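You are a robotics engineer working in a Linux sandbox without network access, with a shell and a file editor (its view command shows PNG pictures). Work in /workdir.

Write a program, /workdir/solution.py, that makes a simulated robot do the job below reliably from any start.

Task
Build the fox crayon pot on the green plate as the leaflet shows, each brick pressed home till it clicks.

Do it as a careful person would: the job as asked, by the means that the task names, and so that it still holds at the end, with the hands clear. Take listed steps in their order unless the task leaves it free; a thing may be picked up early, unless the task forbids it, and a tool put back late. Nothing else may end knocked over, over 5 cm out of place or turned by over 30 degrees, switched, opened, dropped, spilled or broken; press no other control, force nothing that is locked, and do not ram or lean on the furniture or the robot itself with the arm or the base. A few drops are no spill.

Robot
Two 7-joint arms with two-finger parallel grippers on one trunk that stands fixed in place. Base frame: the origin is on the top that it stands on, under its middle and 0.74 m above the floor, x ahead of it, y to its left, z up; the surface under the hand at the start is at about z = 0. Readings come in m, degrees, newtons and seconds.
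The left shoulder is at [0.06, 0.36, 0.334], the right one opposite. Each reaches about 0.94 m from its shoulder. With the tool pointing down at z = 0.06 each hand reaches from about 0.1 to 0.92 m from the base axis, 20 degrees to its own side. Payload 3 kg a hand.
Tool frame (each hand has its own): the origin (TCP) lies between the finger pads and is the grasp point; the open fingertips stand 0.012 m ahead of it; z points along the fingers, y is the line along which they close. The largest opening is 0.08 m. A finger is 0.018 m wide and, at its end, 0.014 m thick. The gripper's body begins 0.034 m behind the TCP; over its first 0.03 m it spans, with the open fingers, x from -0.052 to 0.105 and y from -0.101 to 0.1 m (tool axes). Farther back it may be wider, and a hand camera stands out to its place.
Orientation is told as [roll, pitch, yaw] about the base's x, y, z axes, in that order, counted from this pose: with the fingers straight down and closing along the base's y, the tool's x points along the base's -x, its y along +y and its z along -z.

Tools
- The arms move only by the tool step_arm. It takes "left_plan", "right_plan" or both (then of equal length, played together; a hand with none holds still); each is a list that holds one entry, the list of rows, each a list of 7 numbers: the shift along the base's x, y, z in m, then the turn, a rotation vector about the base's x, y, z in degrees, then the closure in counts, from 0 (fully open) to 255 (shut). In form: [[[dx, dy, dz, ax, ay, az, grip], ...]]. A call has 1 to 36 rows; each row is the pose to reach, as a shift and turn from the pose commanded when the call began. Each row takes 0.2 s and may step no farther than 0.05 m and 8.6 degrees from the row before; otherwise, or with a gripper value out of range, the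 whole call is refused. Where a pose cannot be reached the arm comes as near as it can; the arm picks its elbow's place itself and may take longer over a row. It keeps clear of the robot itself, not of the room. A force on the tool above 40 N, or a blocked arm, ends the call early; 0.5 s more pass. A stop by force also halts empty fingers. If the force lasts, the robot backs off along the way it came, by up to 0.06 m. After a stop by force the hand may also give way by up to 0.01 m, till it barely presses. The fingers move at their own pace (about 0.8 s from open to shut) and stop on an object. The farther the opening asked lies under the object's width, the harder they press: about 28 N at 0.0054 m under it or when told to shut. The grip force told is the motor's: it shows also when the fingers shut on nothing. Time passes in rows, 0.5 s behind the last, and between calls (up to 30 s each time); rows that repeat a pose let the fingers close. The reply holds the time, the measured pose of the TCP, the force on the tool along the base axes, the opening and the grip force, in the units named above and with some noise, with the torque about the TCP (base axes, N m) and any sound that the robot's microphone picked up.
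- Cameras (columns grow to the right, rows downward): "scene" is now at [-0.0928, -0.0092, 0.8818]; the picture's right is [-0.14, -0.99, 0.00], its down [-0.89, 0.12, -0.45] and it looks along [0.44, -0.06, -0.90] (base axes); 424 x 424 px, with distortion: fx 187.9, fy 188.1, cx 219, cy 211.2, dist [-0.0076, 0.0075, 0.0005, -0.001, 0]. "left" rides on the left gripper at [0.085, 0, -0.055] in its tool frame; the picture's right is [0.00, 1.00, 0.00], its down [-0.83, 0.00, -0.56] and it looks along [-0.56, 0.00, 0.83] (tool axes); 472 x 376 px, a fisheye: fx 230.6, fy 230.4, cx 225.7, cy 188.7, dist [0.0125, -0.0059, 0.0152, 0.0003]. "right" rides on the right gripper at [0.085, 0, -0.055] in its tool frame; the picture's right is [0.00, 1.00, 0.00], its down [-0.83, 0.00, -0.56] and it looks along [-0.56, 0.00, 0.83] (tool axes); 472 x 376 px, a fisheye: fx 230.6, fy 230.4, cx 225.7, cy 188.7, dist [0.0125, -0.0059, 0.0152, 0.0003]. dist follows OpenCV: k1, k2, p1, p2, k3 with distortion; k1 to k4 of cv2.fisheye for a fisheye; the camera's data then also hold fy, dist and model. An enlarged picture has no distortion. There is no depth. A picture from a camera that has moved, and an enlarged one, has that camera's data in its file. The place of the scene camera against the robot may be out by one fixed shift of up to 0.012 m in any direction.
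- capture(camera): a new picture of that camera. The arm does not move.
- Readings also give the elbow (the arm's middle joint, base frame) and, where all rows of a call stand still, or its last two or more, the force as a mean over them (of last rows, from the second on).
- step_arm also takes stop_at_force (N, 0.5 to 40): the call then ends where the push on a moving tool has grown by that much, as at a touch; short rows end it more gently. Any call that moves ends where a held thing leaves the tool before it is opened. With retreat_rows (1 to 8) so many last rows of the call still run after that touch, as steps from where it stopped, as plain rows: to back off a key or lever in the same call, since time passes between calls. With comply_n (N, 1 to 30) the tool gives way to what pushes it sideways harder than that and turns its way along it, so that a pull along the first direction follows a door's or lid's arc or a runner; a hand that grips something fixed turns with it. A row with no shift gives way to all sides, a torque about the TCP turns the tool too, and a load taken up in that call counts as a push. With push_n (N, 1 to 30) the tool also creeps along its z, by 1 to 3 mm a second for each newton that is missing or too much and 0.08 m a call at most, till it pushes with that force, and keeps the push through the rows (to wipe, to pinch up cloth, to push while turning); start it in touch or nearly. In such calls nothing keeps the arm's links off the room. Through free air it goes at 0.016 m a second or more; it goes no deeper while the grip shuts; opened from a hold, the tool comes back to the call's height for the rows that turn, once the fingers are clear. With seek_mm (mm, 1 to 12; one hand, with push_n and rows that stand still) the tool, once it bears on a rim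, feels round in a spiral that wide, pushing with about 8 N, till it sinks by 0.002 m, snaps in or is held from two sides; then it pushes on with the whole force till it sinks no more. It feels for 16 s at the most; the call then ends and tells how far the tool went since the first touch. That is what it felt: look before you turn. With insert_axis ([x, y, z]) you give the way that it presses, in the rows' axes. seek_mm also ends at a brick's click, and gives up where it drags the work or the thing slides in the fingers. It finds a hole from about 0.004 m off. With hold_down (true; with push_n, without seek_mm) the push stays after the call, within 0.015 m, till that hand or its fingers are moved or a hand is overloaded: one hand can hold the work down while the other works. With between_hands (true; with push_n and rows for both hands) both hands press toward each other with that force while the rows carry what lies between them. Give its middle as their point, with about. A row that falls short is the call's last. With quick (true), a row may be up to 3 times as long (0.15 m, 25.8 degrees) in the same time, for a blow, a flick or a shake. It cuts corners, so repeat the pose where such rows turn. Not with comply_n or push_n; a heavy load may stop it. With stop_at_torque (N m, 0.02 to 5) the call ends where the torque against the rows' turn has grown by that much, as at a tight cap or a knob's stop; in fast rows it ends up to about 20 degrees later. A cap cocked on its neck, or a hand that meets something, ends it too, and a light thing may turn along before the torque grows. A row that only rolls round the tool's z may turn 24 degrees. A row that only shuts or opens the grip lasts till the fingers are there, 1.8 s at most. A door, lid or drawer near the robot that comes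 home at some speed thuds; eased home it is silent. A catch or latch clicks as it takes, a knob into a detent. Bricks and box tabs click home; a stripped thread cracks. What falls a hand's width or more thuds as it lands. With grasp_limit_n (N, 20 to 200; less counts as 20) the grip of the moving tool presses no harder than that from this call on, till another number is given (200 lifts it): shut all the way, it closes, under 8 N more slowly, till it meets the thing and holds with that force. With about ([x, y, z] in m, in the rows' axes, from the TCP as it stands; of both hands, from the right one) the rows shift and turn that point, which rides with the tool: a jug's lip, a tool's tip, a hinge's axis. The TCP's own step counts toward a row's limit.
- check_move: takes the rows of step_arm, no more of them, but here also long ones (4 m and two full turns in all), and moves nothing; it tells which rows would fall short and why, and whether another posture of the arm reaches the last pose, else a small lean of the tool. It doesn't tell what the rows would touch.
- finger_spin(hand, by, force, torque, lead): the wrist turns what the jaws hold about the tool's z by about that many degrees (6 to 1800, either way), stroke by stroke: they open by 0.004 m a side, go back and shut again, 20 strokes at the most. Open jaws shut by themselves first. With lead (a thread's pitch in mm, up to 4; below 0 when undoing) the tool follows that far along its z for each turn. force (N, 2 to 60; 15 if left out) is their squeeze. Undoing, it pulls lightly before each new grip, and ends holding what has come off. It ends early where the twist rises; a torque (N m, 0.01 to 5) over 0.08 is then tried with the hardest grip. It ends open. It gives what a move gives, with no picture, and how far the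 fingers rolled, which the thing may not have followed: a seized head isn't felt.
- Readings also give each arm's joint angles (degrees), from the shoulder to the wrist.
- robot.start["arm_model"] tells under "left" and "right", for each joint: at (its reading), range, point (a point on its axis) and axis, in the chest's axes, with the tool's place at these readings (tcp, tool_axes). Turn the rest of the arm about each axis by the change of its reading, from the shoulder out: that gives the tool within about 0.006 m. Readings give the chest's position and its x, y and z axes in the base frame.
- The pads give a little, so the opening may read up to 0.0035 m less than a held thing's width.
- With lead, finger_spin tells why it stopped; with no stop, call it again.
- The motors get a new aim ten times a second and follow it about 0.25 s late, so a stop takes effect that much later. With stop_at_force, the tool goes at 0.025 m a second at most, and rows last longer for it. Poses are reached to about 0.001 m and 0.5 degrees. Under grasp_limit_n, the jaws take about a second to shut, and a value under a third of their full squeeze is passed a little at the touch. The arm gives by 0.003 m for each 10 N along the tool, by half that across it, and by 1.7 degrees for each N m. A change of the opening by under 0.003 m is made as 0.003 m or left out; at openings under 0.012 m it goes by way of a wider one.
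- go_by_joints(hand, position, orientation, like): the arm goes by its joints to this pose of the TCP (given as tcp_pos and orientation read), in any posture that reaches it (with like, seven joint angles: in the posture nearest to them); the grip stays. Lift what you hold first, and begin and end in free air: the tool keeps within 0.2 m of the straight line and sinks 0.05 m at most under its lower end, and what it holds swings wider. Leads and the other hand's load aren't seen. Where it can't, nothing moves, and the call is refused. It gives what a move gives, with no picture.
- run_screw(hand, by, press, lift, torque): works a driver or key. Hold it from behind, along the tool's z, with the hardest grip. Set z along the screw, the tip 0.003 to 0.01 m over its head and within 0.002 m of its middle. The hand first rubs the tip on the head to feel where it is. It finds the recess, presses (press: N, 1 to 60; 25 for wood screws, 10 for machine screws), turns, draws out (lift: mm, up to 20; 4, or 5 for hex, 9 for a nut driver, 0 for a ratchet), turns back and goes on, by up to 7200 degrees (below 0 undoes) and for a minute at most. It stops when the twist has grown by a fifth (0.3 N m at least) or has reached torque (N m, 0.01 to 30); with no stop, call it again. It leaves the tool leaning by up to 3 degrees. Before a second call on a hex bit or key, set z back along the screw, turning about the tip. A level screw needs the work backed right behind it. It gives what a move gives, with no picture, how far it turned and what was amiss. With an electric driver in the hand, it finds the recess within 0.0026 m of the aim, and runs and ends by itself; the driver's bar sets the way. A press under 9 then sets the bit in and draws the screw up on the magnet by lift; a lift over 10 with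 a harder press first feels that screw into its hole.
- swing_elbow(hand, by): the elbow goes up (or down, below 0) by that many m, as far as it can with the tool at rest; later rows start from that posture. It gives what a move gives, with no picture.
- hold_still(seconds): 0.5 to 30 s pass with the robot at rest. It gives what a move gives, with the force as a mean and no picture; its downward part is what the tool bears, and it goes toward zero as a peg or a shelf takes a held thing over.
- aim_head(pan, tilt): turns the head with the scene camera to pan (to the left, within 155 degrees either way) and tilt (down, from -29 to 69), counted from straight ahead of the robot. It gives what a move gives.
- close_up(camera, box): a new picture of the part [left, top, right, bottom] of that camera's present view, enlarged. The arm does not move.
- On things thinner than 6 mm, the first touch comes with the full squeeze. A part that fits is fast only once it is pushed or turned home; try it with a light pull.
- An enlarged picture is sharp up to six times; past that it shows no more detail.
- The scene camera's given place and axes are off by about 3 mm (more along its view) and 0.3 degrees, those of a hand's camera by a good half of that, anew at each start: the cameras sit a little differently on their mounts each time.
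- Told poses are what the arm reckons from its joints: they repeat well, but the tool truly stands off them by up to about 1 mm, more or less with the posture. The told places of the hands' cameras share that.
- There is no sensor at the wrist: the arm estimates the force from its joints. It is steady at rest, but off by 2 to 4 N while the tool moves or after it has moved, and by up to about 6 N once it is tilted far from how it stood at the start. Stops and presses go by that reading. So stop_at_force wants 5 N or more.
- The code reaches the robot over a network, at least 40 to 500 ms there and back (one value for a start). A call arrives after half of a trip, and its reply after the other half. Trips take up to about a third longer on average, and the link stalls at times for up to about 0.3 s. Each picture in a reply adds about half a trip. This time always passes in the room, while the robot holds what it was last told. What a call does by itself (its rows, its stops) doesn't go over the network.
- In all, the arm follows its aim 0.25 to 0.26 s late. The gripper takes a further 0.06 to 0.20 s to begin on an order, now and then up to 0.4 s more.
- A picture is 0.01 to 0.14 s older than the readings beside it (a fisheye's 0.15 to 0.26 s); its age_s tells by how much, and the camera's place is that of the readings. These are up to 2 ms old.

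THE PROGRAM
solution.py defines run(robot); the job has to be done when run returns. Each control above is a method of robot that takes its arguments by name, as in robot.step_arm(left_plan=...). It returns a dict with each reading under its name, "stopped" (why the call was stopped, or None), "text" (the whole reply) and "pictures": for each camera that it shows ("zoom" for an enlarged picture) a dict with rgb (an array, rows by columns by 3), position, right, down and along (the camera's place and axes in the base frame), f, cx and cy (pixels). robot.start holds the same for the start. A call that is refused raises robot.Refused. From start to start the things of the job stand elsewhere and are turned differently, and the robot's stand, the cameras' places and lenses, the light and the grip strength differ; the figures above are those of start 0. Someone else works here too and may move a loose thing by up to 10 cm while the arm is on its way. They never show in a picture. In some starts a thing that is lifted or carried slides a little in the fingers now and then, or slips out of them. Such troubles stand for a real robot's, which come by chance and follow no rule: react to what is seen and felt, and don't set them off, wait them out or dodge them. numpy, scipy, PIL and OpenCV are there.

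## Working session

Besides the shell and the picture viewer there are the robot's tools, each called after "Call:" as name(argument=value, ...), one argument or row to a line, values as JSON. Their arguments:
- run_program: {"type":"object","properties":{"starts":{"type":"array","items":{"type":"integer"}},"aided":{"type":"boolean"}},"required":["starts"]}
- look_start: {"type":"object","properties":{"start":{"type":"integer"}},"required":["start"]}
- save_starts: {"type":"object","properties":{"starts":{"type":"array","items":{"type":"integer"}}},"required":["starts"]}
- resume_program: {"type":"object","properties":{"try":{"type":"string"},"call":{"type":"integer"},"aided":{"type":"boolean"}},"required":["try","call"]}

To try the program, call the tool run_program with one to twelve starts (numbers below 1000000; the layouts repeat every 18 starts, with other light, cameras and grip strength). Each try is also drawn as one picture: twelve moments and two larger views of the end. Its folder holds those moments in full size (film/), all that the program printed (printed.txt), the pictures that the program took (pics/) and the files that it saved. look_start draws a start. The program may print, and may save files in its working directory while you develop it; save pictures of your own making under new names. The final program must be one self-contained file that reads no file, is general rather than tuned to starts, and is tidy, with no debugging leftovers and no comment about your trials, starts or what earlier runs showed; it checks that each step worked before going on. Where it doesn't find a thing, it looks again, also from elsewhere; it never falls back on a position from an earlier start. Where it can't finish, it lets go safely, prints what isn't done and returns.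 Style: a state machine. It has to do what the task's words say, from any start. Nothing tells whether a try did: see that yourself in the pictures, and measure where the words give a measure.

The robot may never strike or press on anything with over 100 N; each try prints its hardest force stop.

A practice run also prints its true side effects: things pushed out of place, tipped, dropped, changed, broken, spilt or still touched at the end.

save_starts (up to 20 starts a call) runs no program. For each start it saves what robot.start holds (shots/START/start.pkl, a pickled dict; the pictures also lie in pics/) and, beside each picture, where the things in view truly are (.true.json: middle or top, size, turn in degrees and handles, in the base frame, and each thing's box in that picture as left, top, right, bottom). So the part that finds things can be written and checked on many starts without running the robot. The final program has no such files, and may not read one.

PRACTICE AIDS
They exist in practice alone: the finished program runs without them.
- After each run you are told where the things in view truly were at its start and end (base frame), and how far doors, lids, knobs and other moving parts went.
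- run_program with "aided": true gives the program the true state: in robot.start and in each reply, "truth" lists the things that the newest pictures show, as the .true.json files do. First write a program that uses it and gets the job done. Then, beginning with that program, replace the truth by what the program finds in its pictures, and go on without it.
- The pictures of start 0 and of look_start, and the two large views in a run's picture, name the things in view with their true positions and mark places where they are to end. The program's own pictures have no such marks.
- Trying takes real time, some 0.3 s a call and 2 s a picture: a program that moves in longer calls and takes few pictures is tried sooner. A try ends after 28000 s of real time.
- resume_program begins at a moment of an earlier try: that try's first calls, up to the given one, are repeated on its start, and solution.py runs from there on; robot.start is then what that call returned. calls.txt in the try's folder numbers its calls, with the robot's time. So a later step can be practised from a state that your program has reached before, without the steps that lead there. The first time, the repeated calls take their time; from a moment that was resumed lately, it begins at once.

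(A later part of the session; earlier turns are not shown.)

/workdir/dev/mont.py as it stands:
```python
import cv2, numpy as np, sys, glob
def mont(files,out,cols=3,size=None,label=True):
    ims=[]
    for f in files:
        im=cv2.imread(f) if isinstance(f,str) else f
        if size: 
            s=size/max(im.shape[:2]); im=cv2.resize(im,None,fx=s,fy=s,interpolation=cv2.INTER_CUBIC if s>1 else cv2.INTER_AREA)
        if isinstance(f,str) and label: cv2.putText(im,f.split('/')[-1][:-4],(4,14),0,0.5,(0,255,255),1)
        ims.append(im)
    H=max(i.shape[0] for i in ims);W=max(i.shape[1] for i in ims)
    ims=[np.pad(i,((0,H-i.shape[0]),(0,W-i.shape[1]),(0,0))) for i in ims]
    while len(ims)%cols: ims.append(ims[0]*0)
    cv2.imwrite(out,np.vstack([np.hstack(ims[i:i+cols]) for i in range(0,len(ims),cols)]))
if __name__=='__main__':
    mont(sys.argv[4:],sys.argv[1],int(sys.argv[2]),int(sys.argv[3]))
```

View /workdir/pics/m.png

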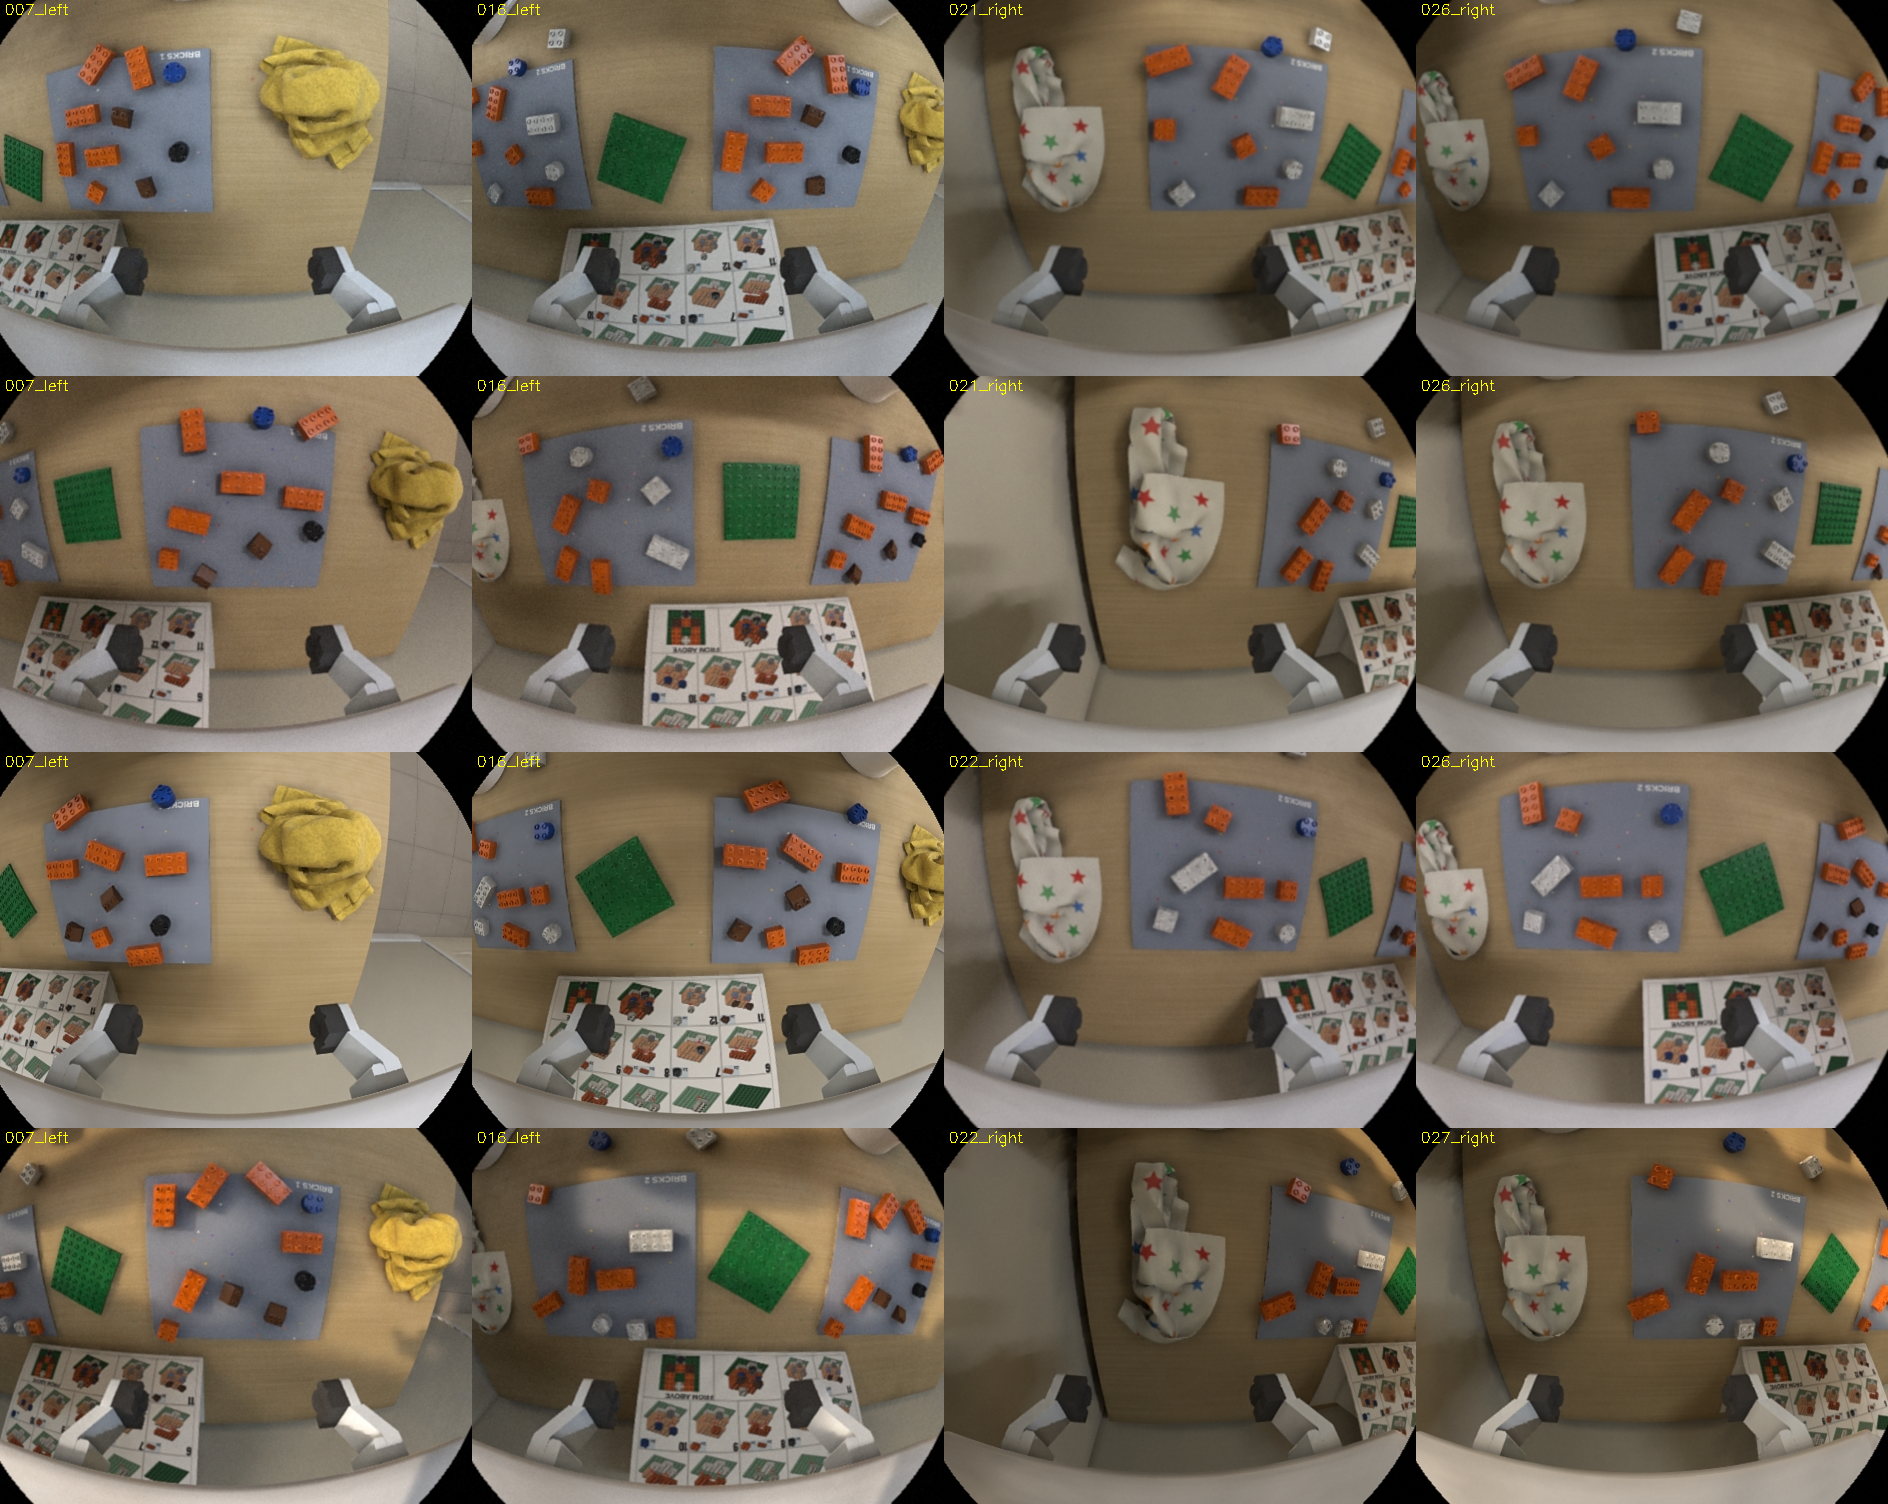

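```bash
cd /workdir; python3 dev/mont.py pics/m.png 4 472 $(for s in 3 6 1; do ls runs/005_start$s/pics/*zoom.png | sed -n '1p;2p;11p;12p'; done)
```

```text
(no output)
```

View /workdir/pics/m.png

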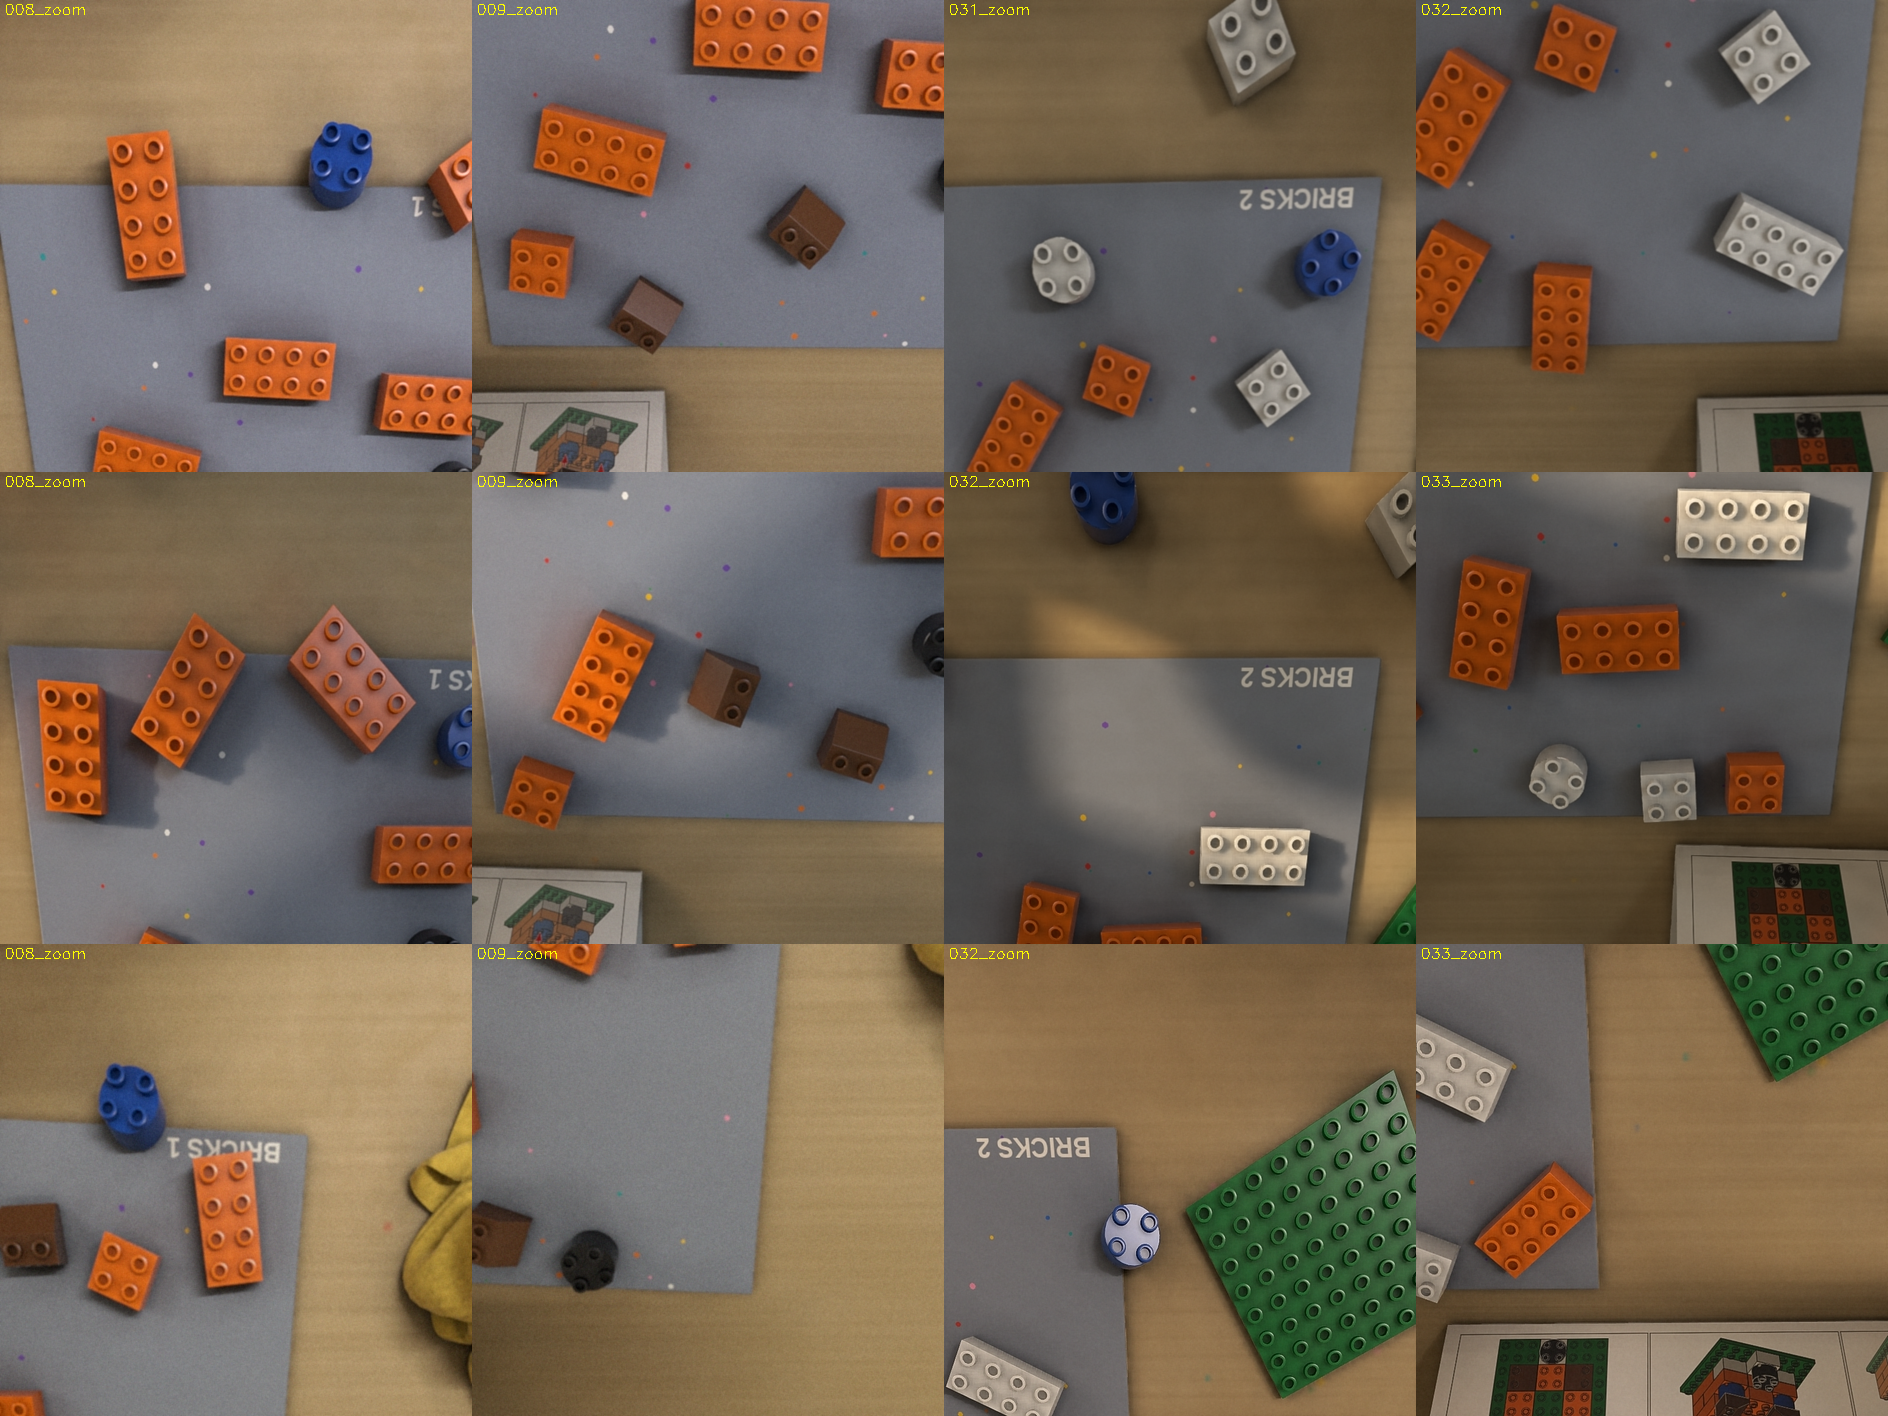

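```bash
cd /workdir; cat > dev/p1_geometry.py <<'E'
import cv2
import numpy as np
from scipy.spatial.transform import Rotation

# ---------------------------------------------------------------- geometry

PITCH = 0.016
BRICK_H = 0.0192
PLATE_H = 0.0064
STUD_H = 0.0042
STUD_R = 0.0047
BORE_R = 0.0032
PLAY = 0.0001
SLOPE_LIP = 0.004
MAT_H = 0.006
UP = np.array([0.0, 0.0, 1.0])


def pose(position=(0, 0, 0), yaw=0.0, turn=None):
    """A 4 x 4 pose from a place and either a yaw (degrees) or a rotation matrix."""
    out = np.eye(4)
    out[:3, :3] = rotation([0, 0, yaw]) if turn is None else turn
    out[:3, 3] = position
    return out


def rotation(vector):
    return Rotation.from_rotvec(np.asarray(vector, float), degrees=True).as_matrix()


def turn_between(start, end):
    """The rotation vector (degrees, base axes) that takes one pose to another."""
    return Rotation.from_matrix(end[:3, :3] @ start[:3, :3].T).as_rotvec(degrees=True)


def moved(frame, shift=(0, 0, 0), turn=(0, 0, 0)):
    """The pose shifted along, and turned on the spot about, the base's axes."""
    return pose(frame[:3, 3] + shift, turn=rotation(turn) @ frame[:3, :3])


def apply(frame, points):
    return np.asarray(points, float) @ frame[:3, :3].T + frame[:3, 3]


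def yaw_of(frame):
    return np.degrees(np.arctan2(frame[1, 0], frame[0, 0]))


def tilt_of(frame):
    return np.degrees(np.arccos(np.clip(frame[2, 2], -1, 1)))


def wrap(angle, period=360.0):
    return (angle + period / 2) % period - period / 2


def unit(vectors):
    return vectors / (np.linalg.norm(vectors, axis=-1, keepdims=True) + 1e-12)


def box_planes(low, high):
    """Half-spaces n . p <= d of a box, as rows [n, d]."""
    return np.vstack([np.c_[np.eye(3), high], np.c_[-np.eye(3), -np.asarray(low, float)]])


def moved_planes(frame, planes):
    normals = planes[:, :3] @ frame[:3, :3].T
    return np.c_[normals, planes[:, 3] + normals @ frame[:3, 3]]


def behind_solids(points, eye, solids):
    """Which points have a convex solid between them and the eye."""
    hidden = np.zeros(len(points), bool)
    rays = unit(eye - points)
    for planes in solids:
        room = planes[:, 3] - 0.00015 - points @ planes[:, :3].T
        rate = rays @ planes[:, :3].T + 1e-12
        reach = room / rate
        enter = np.where(rate < 0, reach, 0).max(1)
        leave = np.where(rate > 0, reach, np.linalg.norm(eye - points, axis=1)[:, None]).min(1)
        hidden |= np.maximum(enter, 0) < leave
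    return hidden


def behind_studs(points, eye, studs):
    """Which points have an upright stud between them and an eye above."""
    if len(studs) == 0:
        return np.zeros(len(points), bool)
    rays = unit(eye - points)
    rise = np.maximum(rays[:, 2:], 1e-3)
    low = np.maximum((studs[:, 2] - points[:, 2:]) / rise, 0)
    high = (studs[:, 2] + STUD_H - 0.0002 - points[:, 2:]) / rise
    dx, dy = studs[:, 0] - points[:, :1], studs[:, 1] - points[:, 1:2]
    flat = (rays[:, :2] ** 2).sum(1, keepdims=True) + 1e-9
    nearest = np.clip((dx * rays[:, :1] + dy * rays[:, 1:2]) / flat, low, high)
    miss = np.hypot(dx - nearest * rays[:, :1], dy - nearest * rays[:, 1:2])
    return ((high > low) & (miss < STUD_R - 0.0002)).any(1)


def line_samples(start, end, spacing=0.0016):
    start, end = np.asarray(start, float), np.asarray(end, float)
    count = max(2, int(np.linalg.norm(end - start) / spacing))
    points = start + (np.arange(count)[:, None] + 0.5) / count * (end - start)
    return np.c_[points, np.tile(unit(end - start), (count, 1))]


def circle_samples(centre, radius, count):
    angles = (np.arange(count) + 0.5) * 2 * np.pi / count
    cos, sin, zero = np.cos(angles), np.sin(angles), np.zeros(count)
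    return np.c_[centre + radius * np.c_[cos, sin, zero], -sin, cos, zero]


class Shape:
    """Edges (rows of place and direction), convex solids and studs of a rigid thing."""

    def __init__(self, edges, solids, studs, drums=(), half=(0.0, 0.0)):
        self.body_edges = edges
        self.solids = solids
        self.studs = np.asarray(studs, float).reshape(-1, 3)
        self.drums = list(drums)
        self.half = np.asarray(half)
        rings = [circle_samples(stud + [0, 0, height], radius, count) for stud in self.studs
                 for height, radius, count in ((STUD_H, STUD_R, 12), (STUD_H, BORE_R, 10), (0, STUD_R, 8))]
        self.edges = np.vstack([edges] + rings)
        self.on_stud = np.arange(len(self.edges)) >= len(edges)

    def outline(self, frame, eye, screens=()):
        """The edges that an eye sees of the shape in this pose, in the shape's own axes."""
        inverse = np.linalg.inv(frame)
        eye = apply(inverse, eye)
        edges = [self.edges]
        for foot in self.drums:
            sight = eye[:2] - foot[:2]
            if np.linalg.norm(sight) > 2 * PITCH:
                side = np.arccos((PITCH - PLAY) / np.linalg.norm(sight))
                for angle in np.arctan2(sight[1], sight[0]) + np.array([-side, side]):
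                    start = foot + (PITCH - PLAY) * np.array([np.cos(angle), np.sin(angle), 0])
                    edges.append(line_samples(start, start + BRICK_H * UP))
        edges = np.vstack(edges)
        on_stud = np.r_[self.on_stud, np.zeros(len(edges) - len(self.edges), bool)]
        solids = self.solids + [moved_planes(inverse, planes) for planes in screens]
        shown = np.flatnonzero(~behind_solids(edges[:, :3], eye, solids))
        shown = shown[~behind_studs(edges[shown, :3], eye, self.studs)]
        return edges[shown], on_stud[shown]


def stud_grid(columns, rows, height):
    return [((i - (columns - 1) / 2) * PITCH, (j - (rows - 1) / 2) * PITCH, height)
            for i in range(columns) for j in range(rows)]


def prism(profile, half_width):
    """Edges and half-spaces of an anticlockwise x-z profile drawn out along y."""
    edges, planes = [], [[0, 1, 0, half_width], [0, -1, 0, half_width]]
    for (x0, z0), (x1, z1) in zip(profile, profile[1:] + profile[:1]):
        edges.append(line_samples((x0, -half_width, z0), (x0, half_width, z0)))
        edges += [line_samples((x0, y, z0), (x1, y, z1)) for y in (-half_width, half_width)]
        normal = unit(np.array([z1 - z0, 0, x0 - x1]))
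        planes.append([*normal, normal @ (x0, 0, z0)])
    return np.vstack(edges), [np.array(planes)]


def block_shape(columns, rows, height):
    x, y = columns * PITCH / 2 - PLAY, rows * PITCH / 2 - PLAY
    return Shape(*prism([(-x, 0), (x, 0), (x, height), (-x, height)], y),
                 stud_grid(columns, rows, height), half=(x, y))


def slope_shape():
    """The studs stand on the -x half and the roof falls toward +x."""
    x = PITCH - PLAY
    profile = [(-x, 0), (x, 0), (x, SLOPE_LIP), (0, BRICK_H), (-x, BRICK_H)]
    return Shape(*prism(profile, x), stud_grid(2, 2, BRICK_H)[:2], half=(x, x))


def round_shape():
    radius = PITCH - PLAY
    edges = np.vstack([circle_samples(height * UP, radius, 60) for height in (0, BRICK_H)])
    walls = circle_samples(np.zeros(3), 1.0, 30)[:, :3]
    planes = np.vstack([np.c_[walls, np.full(30, radius)], [[0, 0, 1, BRICK_H], [0, 0, -1, 0]]])
    return Shape(edges, [planes], stud_grid(2, 2, BRICK_H), [np.zeros(3)], (radius, radius))


def joined(parts):
    """One shape from (shape, pose) pairs, without the studs that other parts cover."""
    edges = [np.c_[apply(frame, shape.body_edges[:, :3]), shape.body_edges[:, 3:] @ frame[:3, :3].T]
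             for shape, frame in parts]
    solids = [moved_planes(frame, planes) for shape, frame in parts for planes in shape.solids]
    studs = np.vstack([apply(frame, shape.studs) for shape, frame in parts])
    covered = np.any([((studs + 0.002 * UP) @ planes[:, :3].T < planes[:, 3]).all(1) for planes in solids], 0)
    drums = [apply(frame, foot) for shape, frame in parts for foot in shape.drums]
    return Shape(np.vstack(edges), solids, studs[~covered], drums, parts[0][0].half)


SHAPES = {"long": block_shape(4, 2, BRICK_H), "square": block_shape(2, 2, BRICK_H),
          "round": round_shape(), "slope": slope_shape(), "plate": block_shape(8, 8, PLATE_H)}

E
cat > dev/p2_fit.py <<'E'

# ---------------------------------------------------------------- fitting shapes to pictures

class View:
    """An enlarged (pinhole) picture, with the solids that may stand in the way of its sight."""

    BINS = 12

    def __init__(self, picture, screens=()):
        self.rgb = np.asarray(picture["rgb"])
        self.eye = np.array(picture["position"], float)
        self.axes = unit(np.array([picture["right"], picture["down"], picture["along"]], float))
        self.f = float(picture["f"])
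        self.centre = np.array([picture["cx"], picture["cy"]], float)
        self.screens = list(screens)
        self.size = np.array(self.rgb.shape[1::-1])
        self.tone = cv2.GaussianBlur(np.log(self.rgb.astype(np.float32) + 25), (0, 0), 0.8)
        self.maps = {}

    def project(self, points):
        seen = (points - self.eye) @ self.axes.T
        return self.centre + self.f * seen[..., :2] / np.maximum(seen[..., 2:], 1e-3)

    def on_plane(self, pixels, height):
        rays = np.concatenate([(pixels - self.centre) / self.f, np.ones_like(pixels[..., :1])], -1) @ self.axes
        return self.eye + rays * (height - self.eye[2]) / rays[..., 2:]

    def inside(self, pixels, margin=2):
        return ((pixels >= margin) & (pixels <= self.size - 1 - margin)).all(-1)

    def scale(self, point):
        """Pixels to the metre at this point."""
        return self.f / max((point - self.eye) @ self.axes[2], 1e-3)

    def normals(self, points, directions):
        along = unit(self.project(points + 1e-4 * directions) - self.project(points))
        return np.stack([-along[:, 1], along[:, 0]], 1)

    def edge_maps(self, blur):
        """For each direction, how clearly each pixel lies on an edge across it (0 to 1), spread by blur pixels."""
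        blur = round(2 * blur) / 2
        if blur not in self.maps:
            gx = cv2.Scharr(self.tone, cv2.CV_32F, 1, 0, scale=1 / 32)
            gy = cv2.Scharr(self.tone, cv2.CV_32F, 0, 1, scale=1 / 32)
            xx, xy, yy = (gx * gx).sum(2), (gx * gy).sum(2), (gy * gy).sum(2)
            total = xx + yy + 4 * np.percentile(xx + yy, 35) + 0.02 ** 2
            maps = [((xx - yy) * np.cos(2 * angle) + 2 * xy * np.sin(2 * angle)) / total
                    for angle in np.arange(self.BINS) * np.pi / self.BINS]
            maps = [np.maximum(each, 0).astype(np.float32) ** 2 for each in maps]
            self.maps[blur] = np.array([cv2.GaussianBlur(each, (0, 0), blur) if blur else each for each in maps])
        return self.maps[blur]

    def edge_strength(self, pixels, normals, blur):
        bins = np.rint(np.arctan2(normals[:, 1], normals[:, 0]) / np.pi * self.BINS).astype(int) % self.BINS
        spots = np.clip(np.rint(pixels), 0, self.size - 1).astype(int)
        return self.edge_maps(blur)[bins, spots[..., 1], spots[..., 0]] * self.inside(pixels)

    def edges_near(self, pixels, normals, reach):
        """Offsets along the normals and strengths of the edges within reach of each pixel."""
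        steps = np.arange(-np.ceil(2 * reach) - 2, np.ceil(2 * reach) + 3) / 2
        spots = (pixels[:, None] + steps[:, None] * normals[:, None]).astype(np.float32)
        tone = cv2.remap(self.tone, spots[..., 0], spots[..., 1], cv2.INTER_CUBIC, borderMode=cv2.BORDER_REPLICATE)
        slope = np.linalg.norm(tone[:, 2:] - tone[:, :-2], axis=2)
        before, here, after = slope[:, :-2], slope[:, 1:-1], slope[:, 2:]
        peak = (here > before) & (here >= after)
        offsets = steps[2:-2] + np.where(peak, 0.25 * (before - after) / np.minimum(before - 2 * here + after, -1e-9), 0)
        return offsets, peak * here ** 2 / (here ** 2 + 0.035 ** 2)


def seen_edges(view, shape, frame, most=900):
    """Up to so many visible edge samples of the shape that lie in the picture."""
    edges, on_stud = shape.outline(frame, view.eye, view.screens)
    chosen = np.flatnonzero(view.inside(view.project(apply(frame, edges[:, :3])), 4))
    if len(chosen) > most:
        chosen = np.random.default_rng(0).choice(chosen, most, replace=False)
    return edges[chosen], on_stud[chosen]


def search(view, shape, frames, reach, step, most=300):
    """Each pose slid level to where its edges match the picture best: (score, pose) pairs, best first."""
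    line = np.arange(-round(reach / step), round(reach / step) + 1) * step
    shifts = np.stack(np.meshgrid(line, line, [0.0]), -1).reshape(-1, 3)
    found = []
    for frame in frames:
        edges, _ = seen_edges(view, shape, frame, most)
        if len(edges) < 30:
            continue
        points = apply(frame, edges[:, :3])
        normals = view.normals(points, edges[:, 3:] @ frame[:3, :3].T)
        blur = 0.5 * step * view.scale(frames[0][:3, 3])
        scores = view.edge_strength(view.project(points + shifts[:, None]), normals, blur).mean(1)
        found.append((scores.max(), moved(frame, shifts[scores.argmax()])))
    return sorted(found, key=lambda pair: -pair[0])


def refine(views, shape, frame, slack, prior=None, start=0.001):
    """The pose drawn onto the nearest edges; slack (m, m, m, deg, deg, deg) says how far it may be from the prior."""
    prior = frame if prior is None else prior
    stiffness = np.diag(1 / np.r_[slack[:3], np.radians(slack[3:])] ** 2)
    for width in start * np.array([1.0, 0.6, 0.35]):
        sights = []
        for view in views:
            edges, _ = seen_edges(view, shape, frame)
            if len(edges) < 20:
                continue
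            points = apply(frame, edges[:, :3])
            pixels, normals = view.project(points), view.normals(points, edges[:, 3:] @ frame[:3, :3].T)
            spread = max(width * view.scale(points.mean(0)), 0.7)
            sights.append((view, edges[:, :3], pixels, normals, spread, *view.edges_near(pixels, normals, 3 * spread)))
        for _ in range(6):
            matrix = stiffness.copy()
            pull = stiffness @ np.r_[prior[:3, 3] - frame[:3, 3], np.radians(turn_between(frame, prior))]
            for view, local, pixels, normals, spread, offsets, strengths in sights:
                points = apply(frame, local)
                now = view.project(points)
                errors = offsets - ((now - pixels) * normals).sum(1, keepdims=True)
                votes = strengths * np.exp(-0.5 * (errors / spread) ** 2)
                total = votes.sum(1)
                error = (votes * errors).sum(1) / (total + 1e-9)
                weight = total / (total + 0.3) * min(1.0, 150 / len(points)) / 0.7 ** 2
                across = normals @ view.axes[:2] * view.f - ((now - view.centre) * normals).sum(1)[:, None] * view.axes[2]
                across /= ((points - view.eye) @ view.axes[2])[:, None]
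                rates = np.c_[across, np.cross(points - frame[:3, 3], across)]
                matrix += rates.T @ (rates * weight[:, None])
                pull += rates.T @ (weight * error)
            change = np.linalg.solve(matrix, pull)
            frame = moved(frame, change[:3], np.degrees(change[3:]))
    return frame


def match(view, shape, frame):
    """The share of the shape's visible edges that the picture bears out: of the body's, of the studs'."""
    edges, on_stud = seen_edges(view, shape, frame)
    if len(edges) < 20:
        return 0.0, 0.0
    points = apply(frame, edges[:, :3])
    pixels, normals = view.project(points), view.normals(points, edges[:, 3:] @ frame[:3, :3].T)
    spread = max(0.0003 * view.scale(points.mean(0)), 0.8)
    offsets, strengths = view.edges_near(pixels, normals, 2 * spread)
    hits = (strengths * np.exp(-0.5 * (offsets / spread) ** 2)).max(1)
    return hits[~on_stud].sum() / max((~on_stud).sum(), 10), hits[on_stud].sum() / max(on_stud.sum(), 10)

E
cat > dev/t.py <<'E'
import json,glob,sys,time
import numpy as np, cv2
sys.path.insert(0,'/workdir/dev')
from mont import mont
def loadpic(f):
    j=json.load(open(f[:-3]+'json')); j['rgb']=cv2.imread(f)[:,:,::-1].copy(); return j
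def draw(M,view,items,s=2,gain=1.0):
    im=cv2.resize(np.clip(view.rgb[:,:,::-1]*gain,0,255).astype(np.uint8),None,fx=s,fy=s,interpolation=cv2.INTER_CUBIC)
    for shape,T in items:
        e,_=M['seen_edges'](view,shape,T,5000)
        for p in view.project(M['apply'](T,e[:,:3])):
            cv2.circle(im,tuple(np.rint(((p+0.5)*s-0.5)*16).astype(int)),14,(255,0,255),-1,cv2.LINE_AA,4)
    return im
def load(*parts):
    M={}
    import glob
    for f in sorted(glob.glob('/workdir/dev/p[0-9]*.py')):
        if not parts or int(f.split('/')[-1][1]) in parts: exec(compile(open(f).read(),f,'exec'),M)
    return M
def ps(M,T): return '(%.2f %.2f %.2f) yaw %.2f tilt(%.2f %.2f)'%(*(T[:3,3]*1000),M['yaw_of'](T),np.degrees(T[0,2]),np.degrees(T[1,2]))
E
cat > dev/e1.py <<'E'
from t import *
M=load(1,2); globals().update(M)
d='/workdir/runs/004_start4/pics/'
ims=[]
free=np.array([.01,.01,.01,5,5,5])
for f,k,T in [('003_zoom','plate',pose((.39,-.009,0),179)),('007_zoom','long',pose((.317,-.215,.006),90)),('011_zoom','long',pose((.317,-.215,.006),90)),('027_zoom','long',pose((.392,-.039,.0105),89))]:
    v=View(loadpic(d+f+'.png'))
    t=time.time()
    s,T=search(v,SHAPES[k],[moved(T,turn=(0,0,a)) for a in (-2,0,2)],0.006,0.001)[0]
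    t1=time.time()
    T=refine([v],SHAPES[k],T,free);T=refine([v],SHAPES[k],T,free,start=0.0006)
    print(f,s,ps(M,T),match(v,SHAPES[k],T),t1-t,time.time()-t1)
    ims.append(draw(M,v,[(SHAPES[k],T)],gain=1.3))
mont(ims,'/workdir/pics/m.png',2)
E
cd dev; python3 e1.py
```

```text
003_zoom 0.6722249 (390.31 -9.95 -1.12) yaw 178.92 tilt(-0.33 0.02) (np.float64(0.7010587140906911), np.float64(0.7534852115438307)) 0.06128644943237305 0.05053544044494629
007_zoom 0.5193571 (318.36 -213.93 5.01) yaw 90.17 tilt(-0.08 -0.50) (np.float64(0.9555370750225606), np.float64(0.7227591312916768)) 0.0470890998840332 0.016402244567871094
011_zoom 0.4051071 (317.37 -214.39 5.37) yaw 89.51 tilt(0.05 -0.47) (np.float64(0.8677676596567672), np.float64(0.7469857330980094)) 0.04513287544250488 0.014781475067138672
027_zoom 0.54651207 (393.08 -39.74 9.28) yaw 89.65 tilt(0.49 -0.14) (np.float64(0.9440366407242309), np.float64(0.6710310226018567)) 0.04384446144104004 0.015141963958740234
```

View /workdir/pics/m.png

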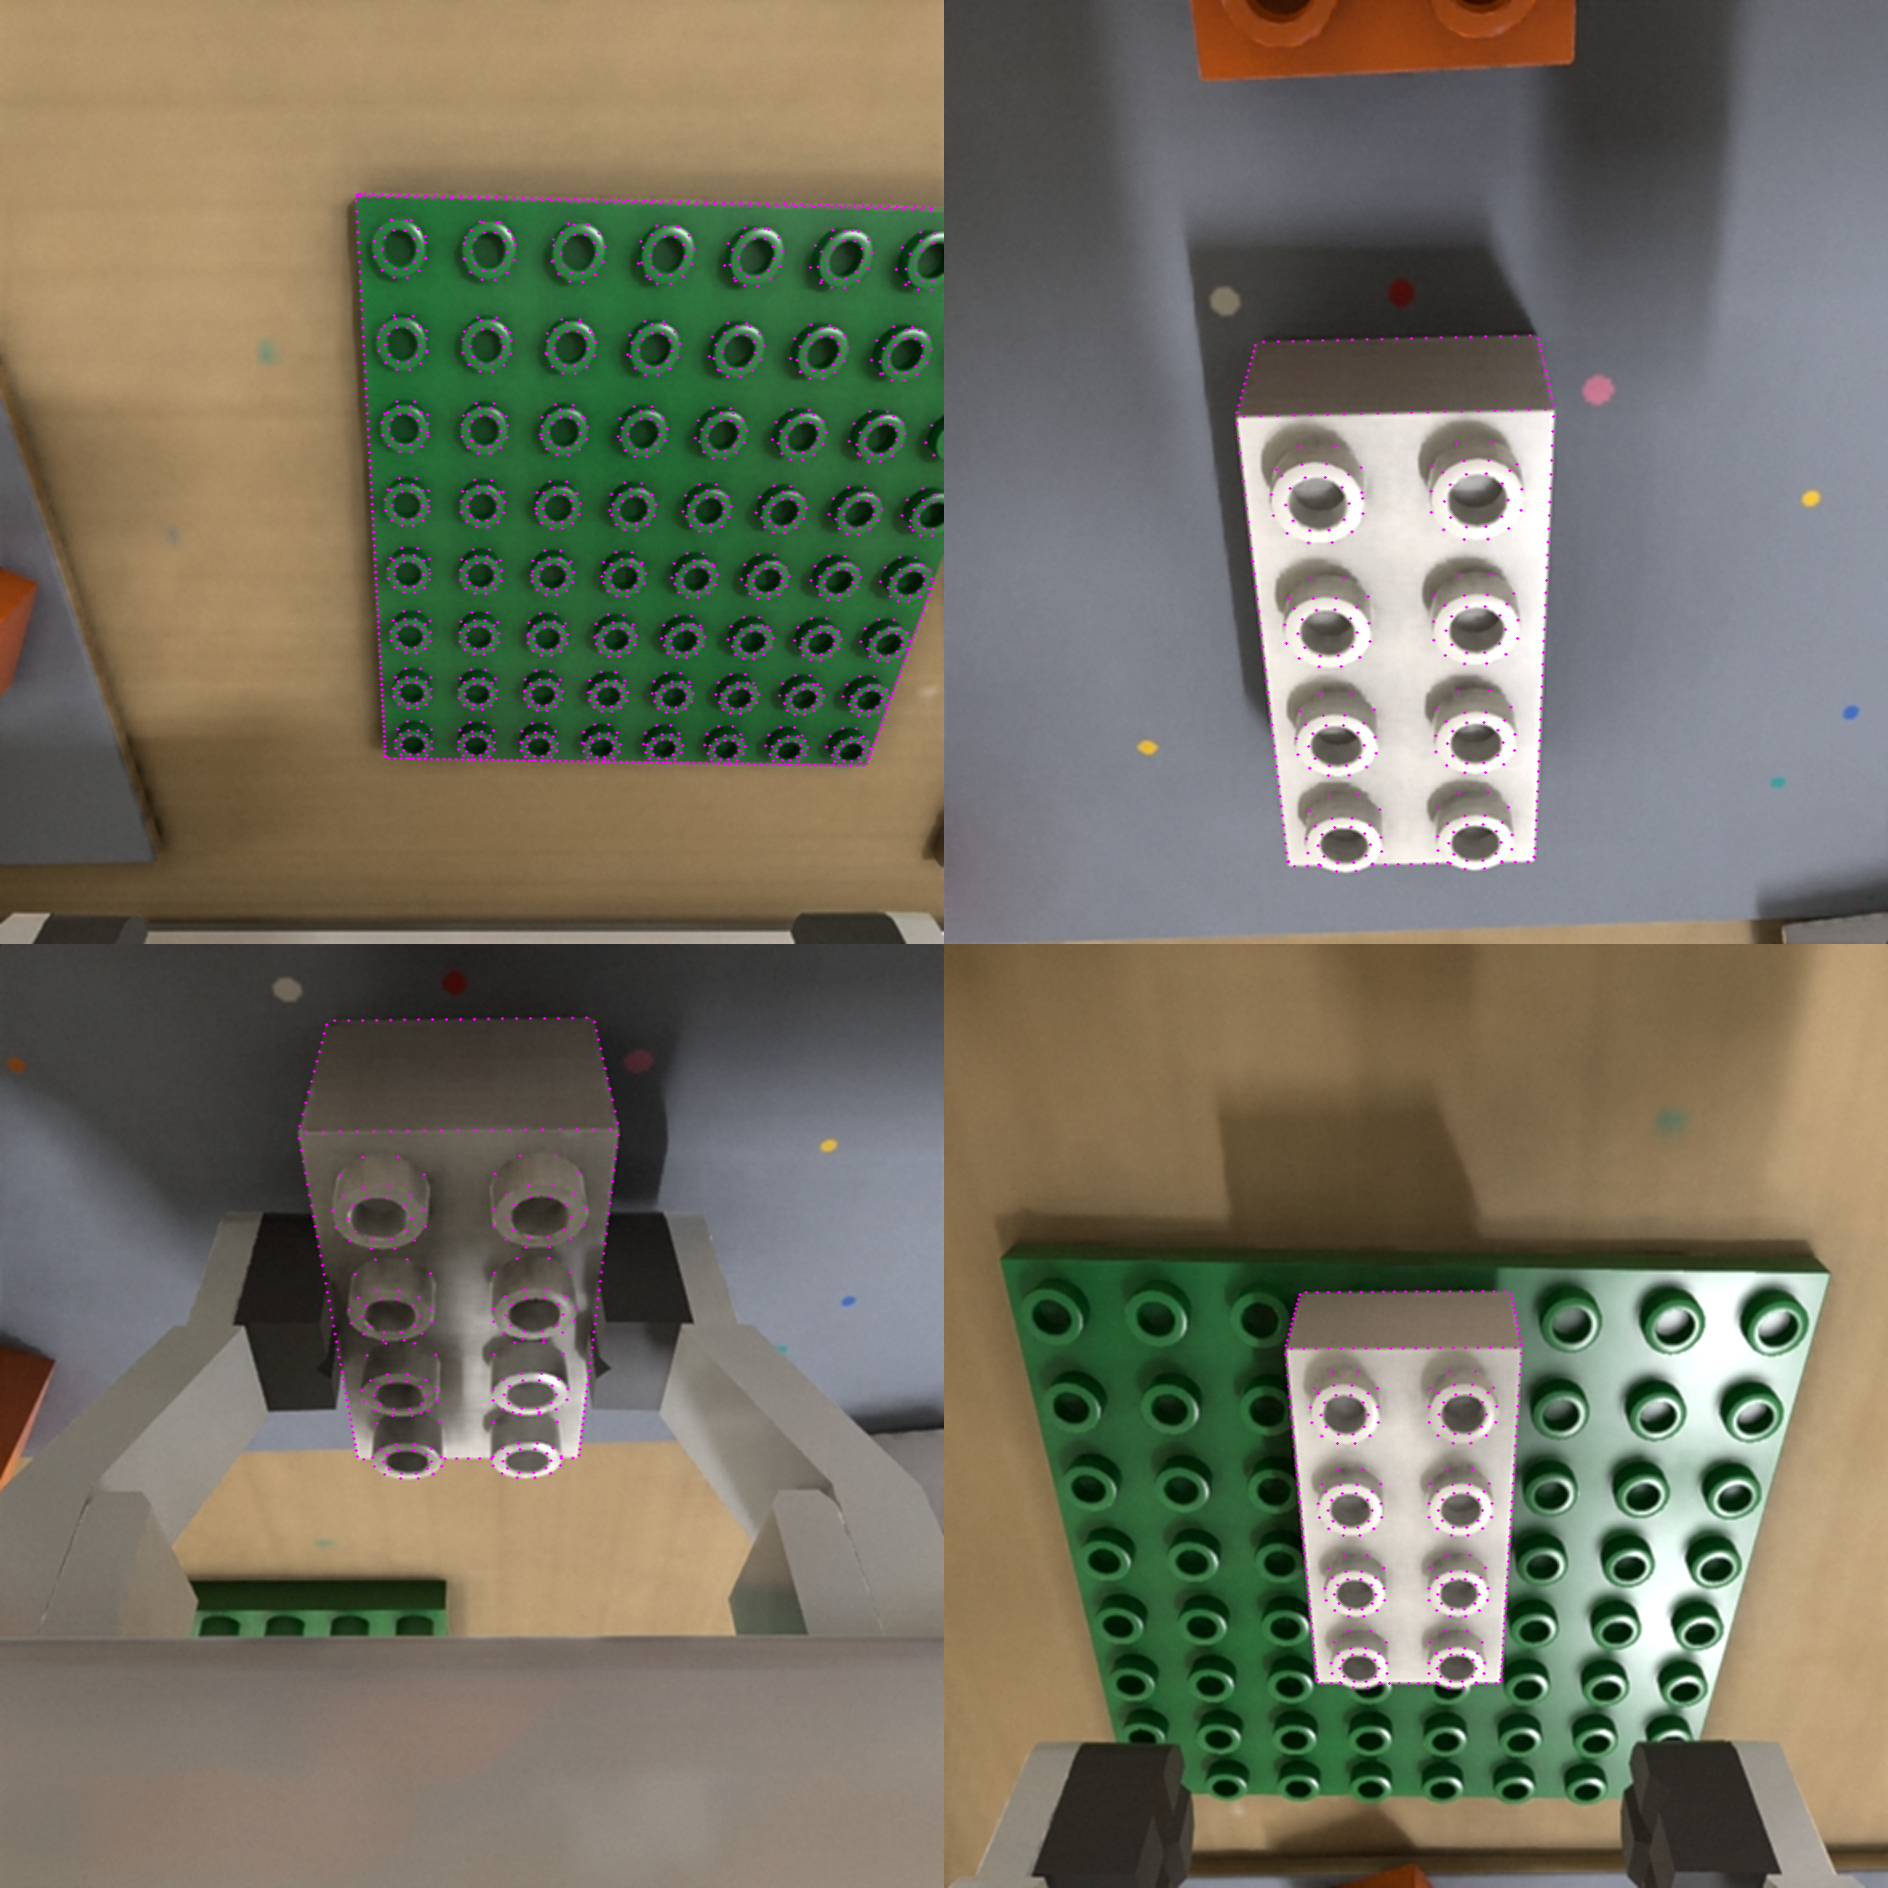

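```bash
cd /workdir/dev; cat > e2.py <<'E'
from t import *
import re
src=open('p1_geometry.py').read()+open('p2_fit.py').read()
def build(**kw):
    s=src
    for k,v in kw.items(): s=re.sub(r'^%s = .*$'%k,'%s = %r'%(k,v),s,flags=re.M)
    M={}; exec(s,M); return M
M=build(); globals().update(M)
d='/workdir/runs/004_start4/pics/'
free=np.array([.01,.01,.01,5,5,5])
cases=[]
for f,k,T in [('003_zoom','plate',pose((.39,-.009,0),179)),('007_zoom','long',pose((.317,-.215,.006),90)),('011_zoom','long',pose((.317,-.215,.006),90)),('027_zoom','long',pose((.392,-.039,.0105),89)),('027_zoom','plate',pose((.392,-.01,0),178)),('021_zoom','long',pose((.39,-.04,.0105),89))]:
    v=View(loadpic(d+f+'.png'))
    s,T=search(v,SHAPES[k],[moved(T,turn=(0,0,a)) for a in (-2,0,2)],0.006,0.001)[0]
    T=refine([v],SHAPES[k],T,free);T=refine([v],SHAPES[k],T,free,start=0.0006)
    cases.append((v,k,T))
def score(M,v,shape,T):
    edges,on=M['seen_edges'](v,shape,T,5000)
    P=apply(T,edges[:,:3]); px,n=v.project(P),v.normals(P,edges[:,3:]@T[:3,:3].T)
    o,s=v.edges_near(px,n,3)
    return (s*np.exp(-0.5*(o/0.7)**2)).max(1).mean()
cur=dict(STUD_H=.0042,STUD_R=.0047,BORE_R=.0032,PLAY=.0001,BRICK_H=.0192,PLATE_H=.0064)
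for it in range(2):
  for k in cur:
    res=[]
    for dv in np.arange(-4,5)*.0001*(0.5 if it else 1):
        N=build(**{**cur,k:float(cur[k]+dv)})
        sc=[score(N,v,N['SHAPES'][kk],N['refine']([v],N['SHAPES'][kk],T,free,start=0.0005)) for v,kk,T in cases]
        res.append((np.mean(sc),cur[k]+dv))
    print(k,' '.join('%.2f:%.3f'%(b*1000,a) for a,b in res))
    cur[k]=float(max(res)[1])
print(cur)
E
python3 e2.py
```

```text
STUD_H 3.80:0.631 3.90:0.647 4.00:0.658 4.10:0.664 4.20:0.666 4.30:0.661 4.40:0.649 4.50:0.636 4.60:0.619
STUD_R 4.30:0.565 4.40:0.611 4.50:0.652 4.60:0.673 4.70:0.666 4.80:0.636 4.90:0.599 5.00:0.563 5.10:0.538
BORE_R 2.80:0.784 2.90:0.789 3.00:0.761 3.10:0.715 3.20:0.673 3.30:0.641 3.40:0.621 3.50:0.611 3.60:0.606
PLAY -0.30:0.667 -0.20:0.699 -0.10:0.740 0.00:0.771 0.10:0.789 0.20:0.789 0.30:0.771 0.40:0.743 0.50:0.707
BRICK_H 18.80:0.783 18.90:0.786 19.00:0.788 19.10:0.788 19.20:0.789 19.30:0.786 19.40:0.783 19.50:0.780 19.60:0.776
PLATE_H 6.00:0.789 6.10:0.789 6.20:0.789 6.30:0.789 6.40:0.789 6.50:0.789 6.60:0.788 6.70:0.788 6.80:0.788
STUD_H 4.00:0.770 4.05:0.776 4.10:0.782 4.15:0.786 4.20:0.789 4.25:0.788 4.30:0.787 4.35:0.784 4.40:0.778
STUD_R 4.40:0.716 4.45:0.742 4.50:0.764 4.55:0.780 4.60:0.789 4.65:0.788 4.70:0.780 4.75:0.766 4.80:0.746
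BORE_R 2.70:0.754 2.75:0.771 2.80:0.784 2.85:0.790 2.90:0.789 2.95:0.779 3.00:0.761 3.05:0.740 3.10:0.716
PLAY -0.10:0.741 -0.05:0.758 0.00:0.773 0.05:0.784 0.10:0.790 0.15:0.794 0.20:0.791 0.25:0.785 0.30:0.775
BRICK_H 19.00:0.796 19.05:0.795 19.10:0.796 19.15:0.794 19.20:0.794 19.25:0.792 19.30:0.790 19.35:0.788 19.40:0.786
PLATE_H 6.00:0.796 6.05:0.796 6.10:0.796 6.15:0.796 6.20:0.796 6.25:0.796 6.30:0.796 6.35:0.796 6.40:0.796
{'STUD_H': 0.0042, 'STUD_R': 0.0046, 'BORE_R': 0.00285, 'PLAY': 0.00015000000000000001, 'BRICK_H': 0.0191, 'PLATE_H': 0.006050000000000001}
```

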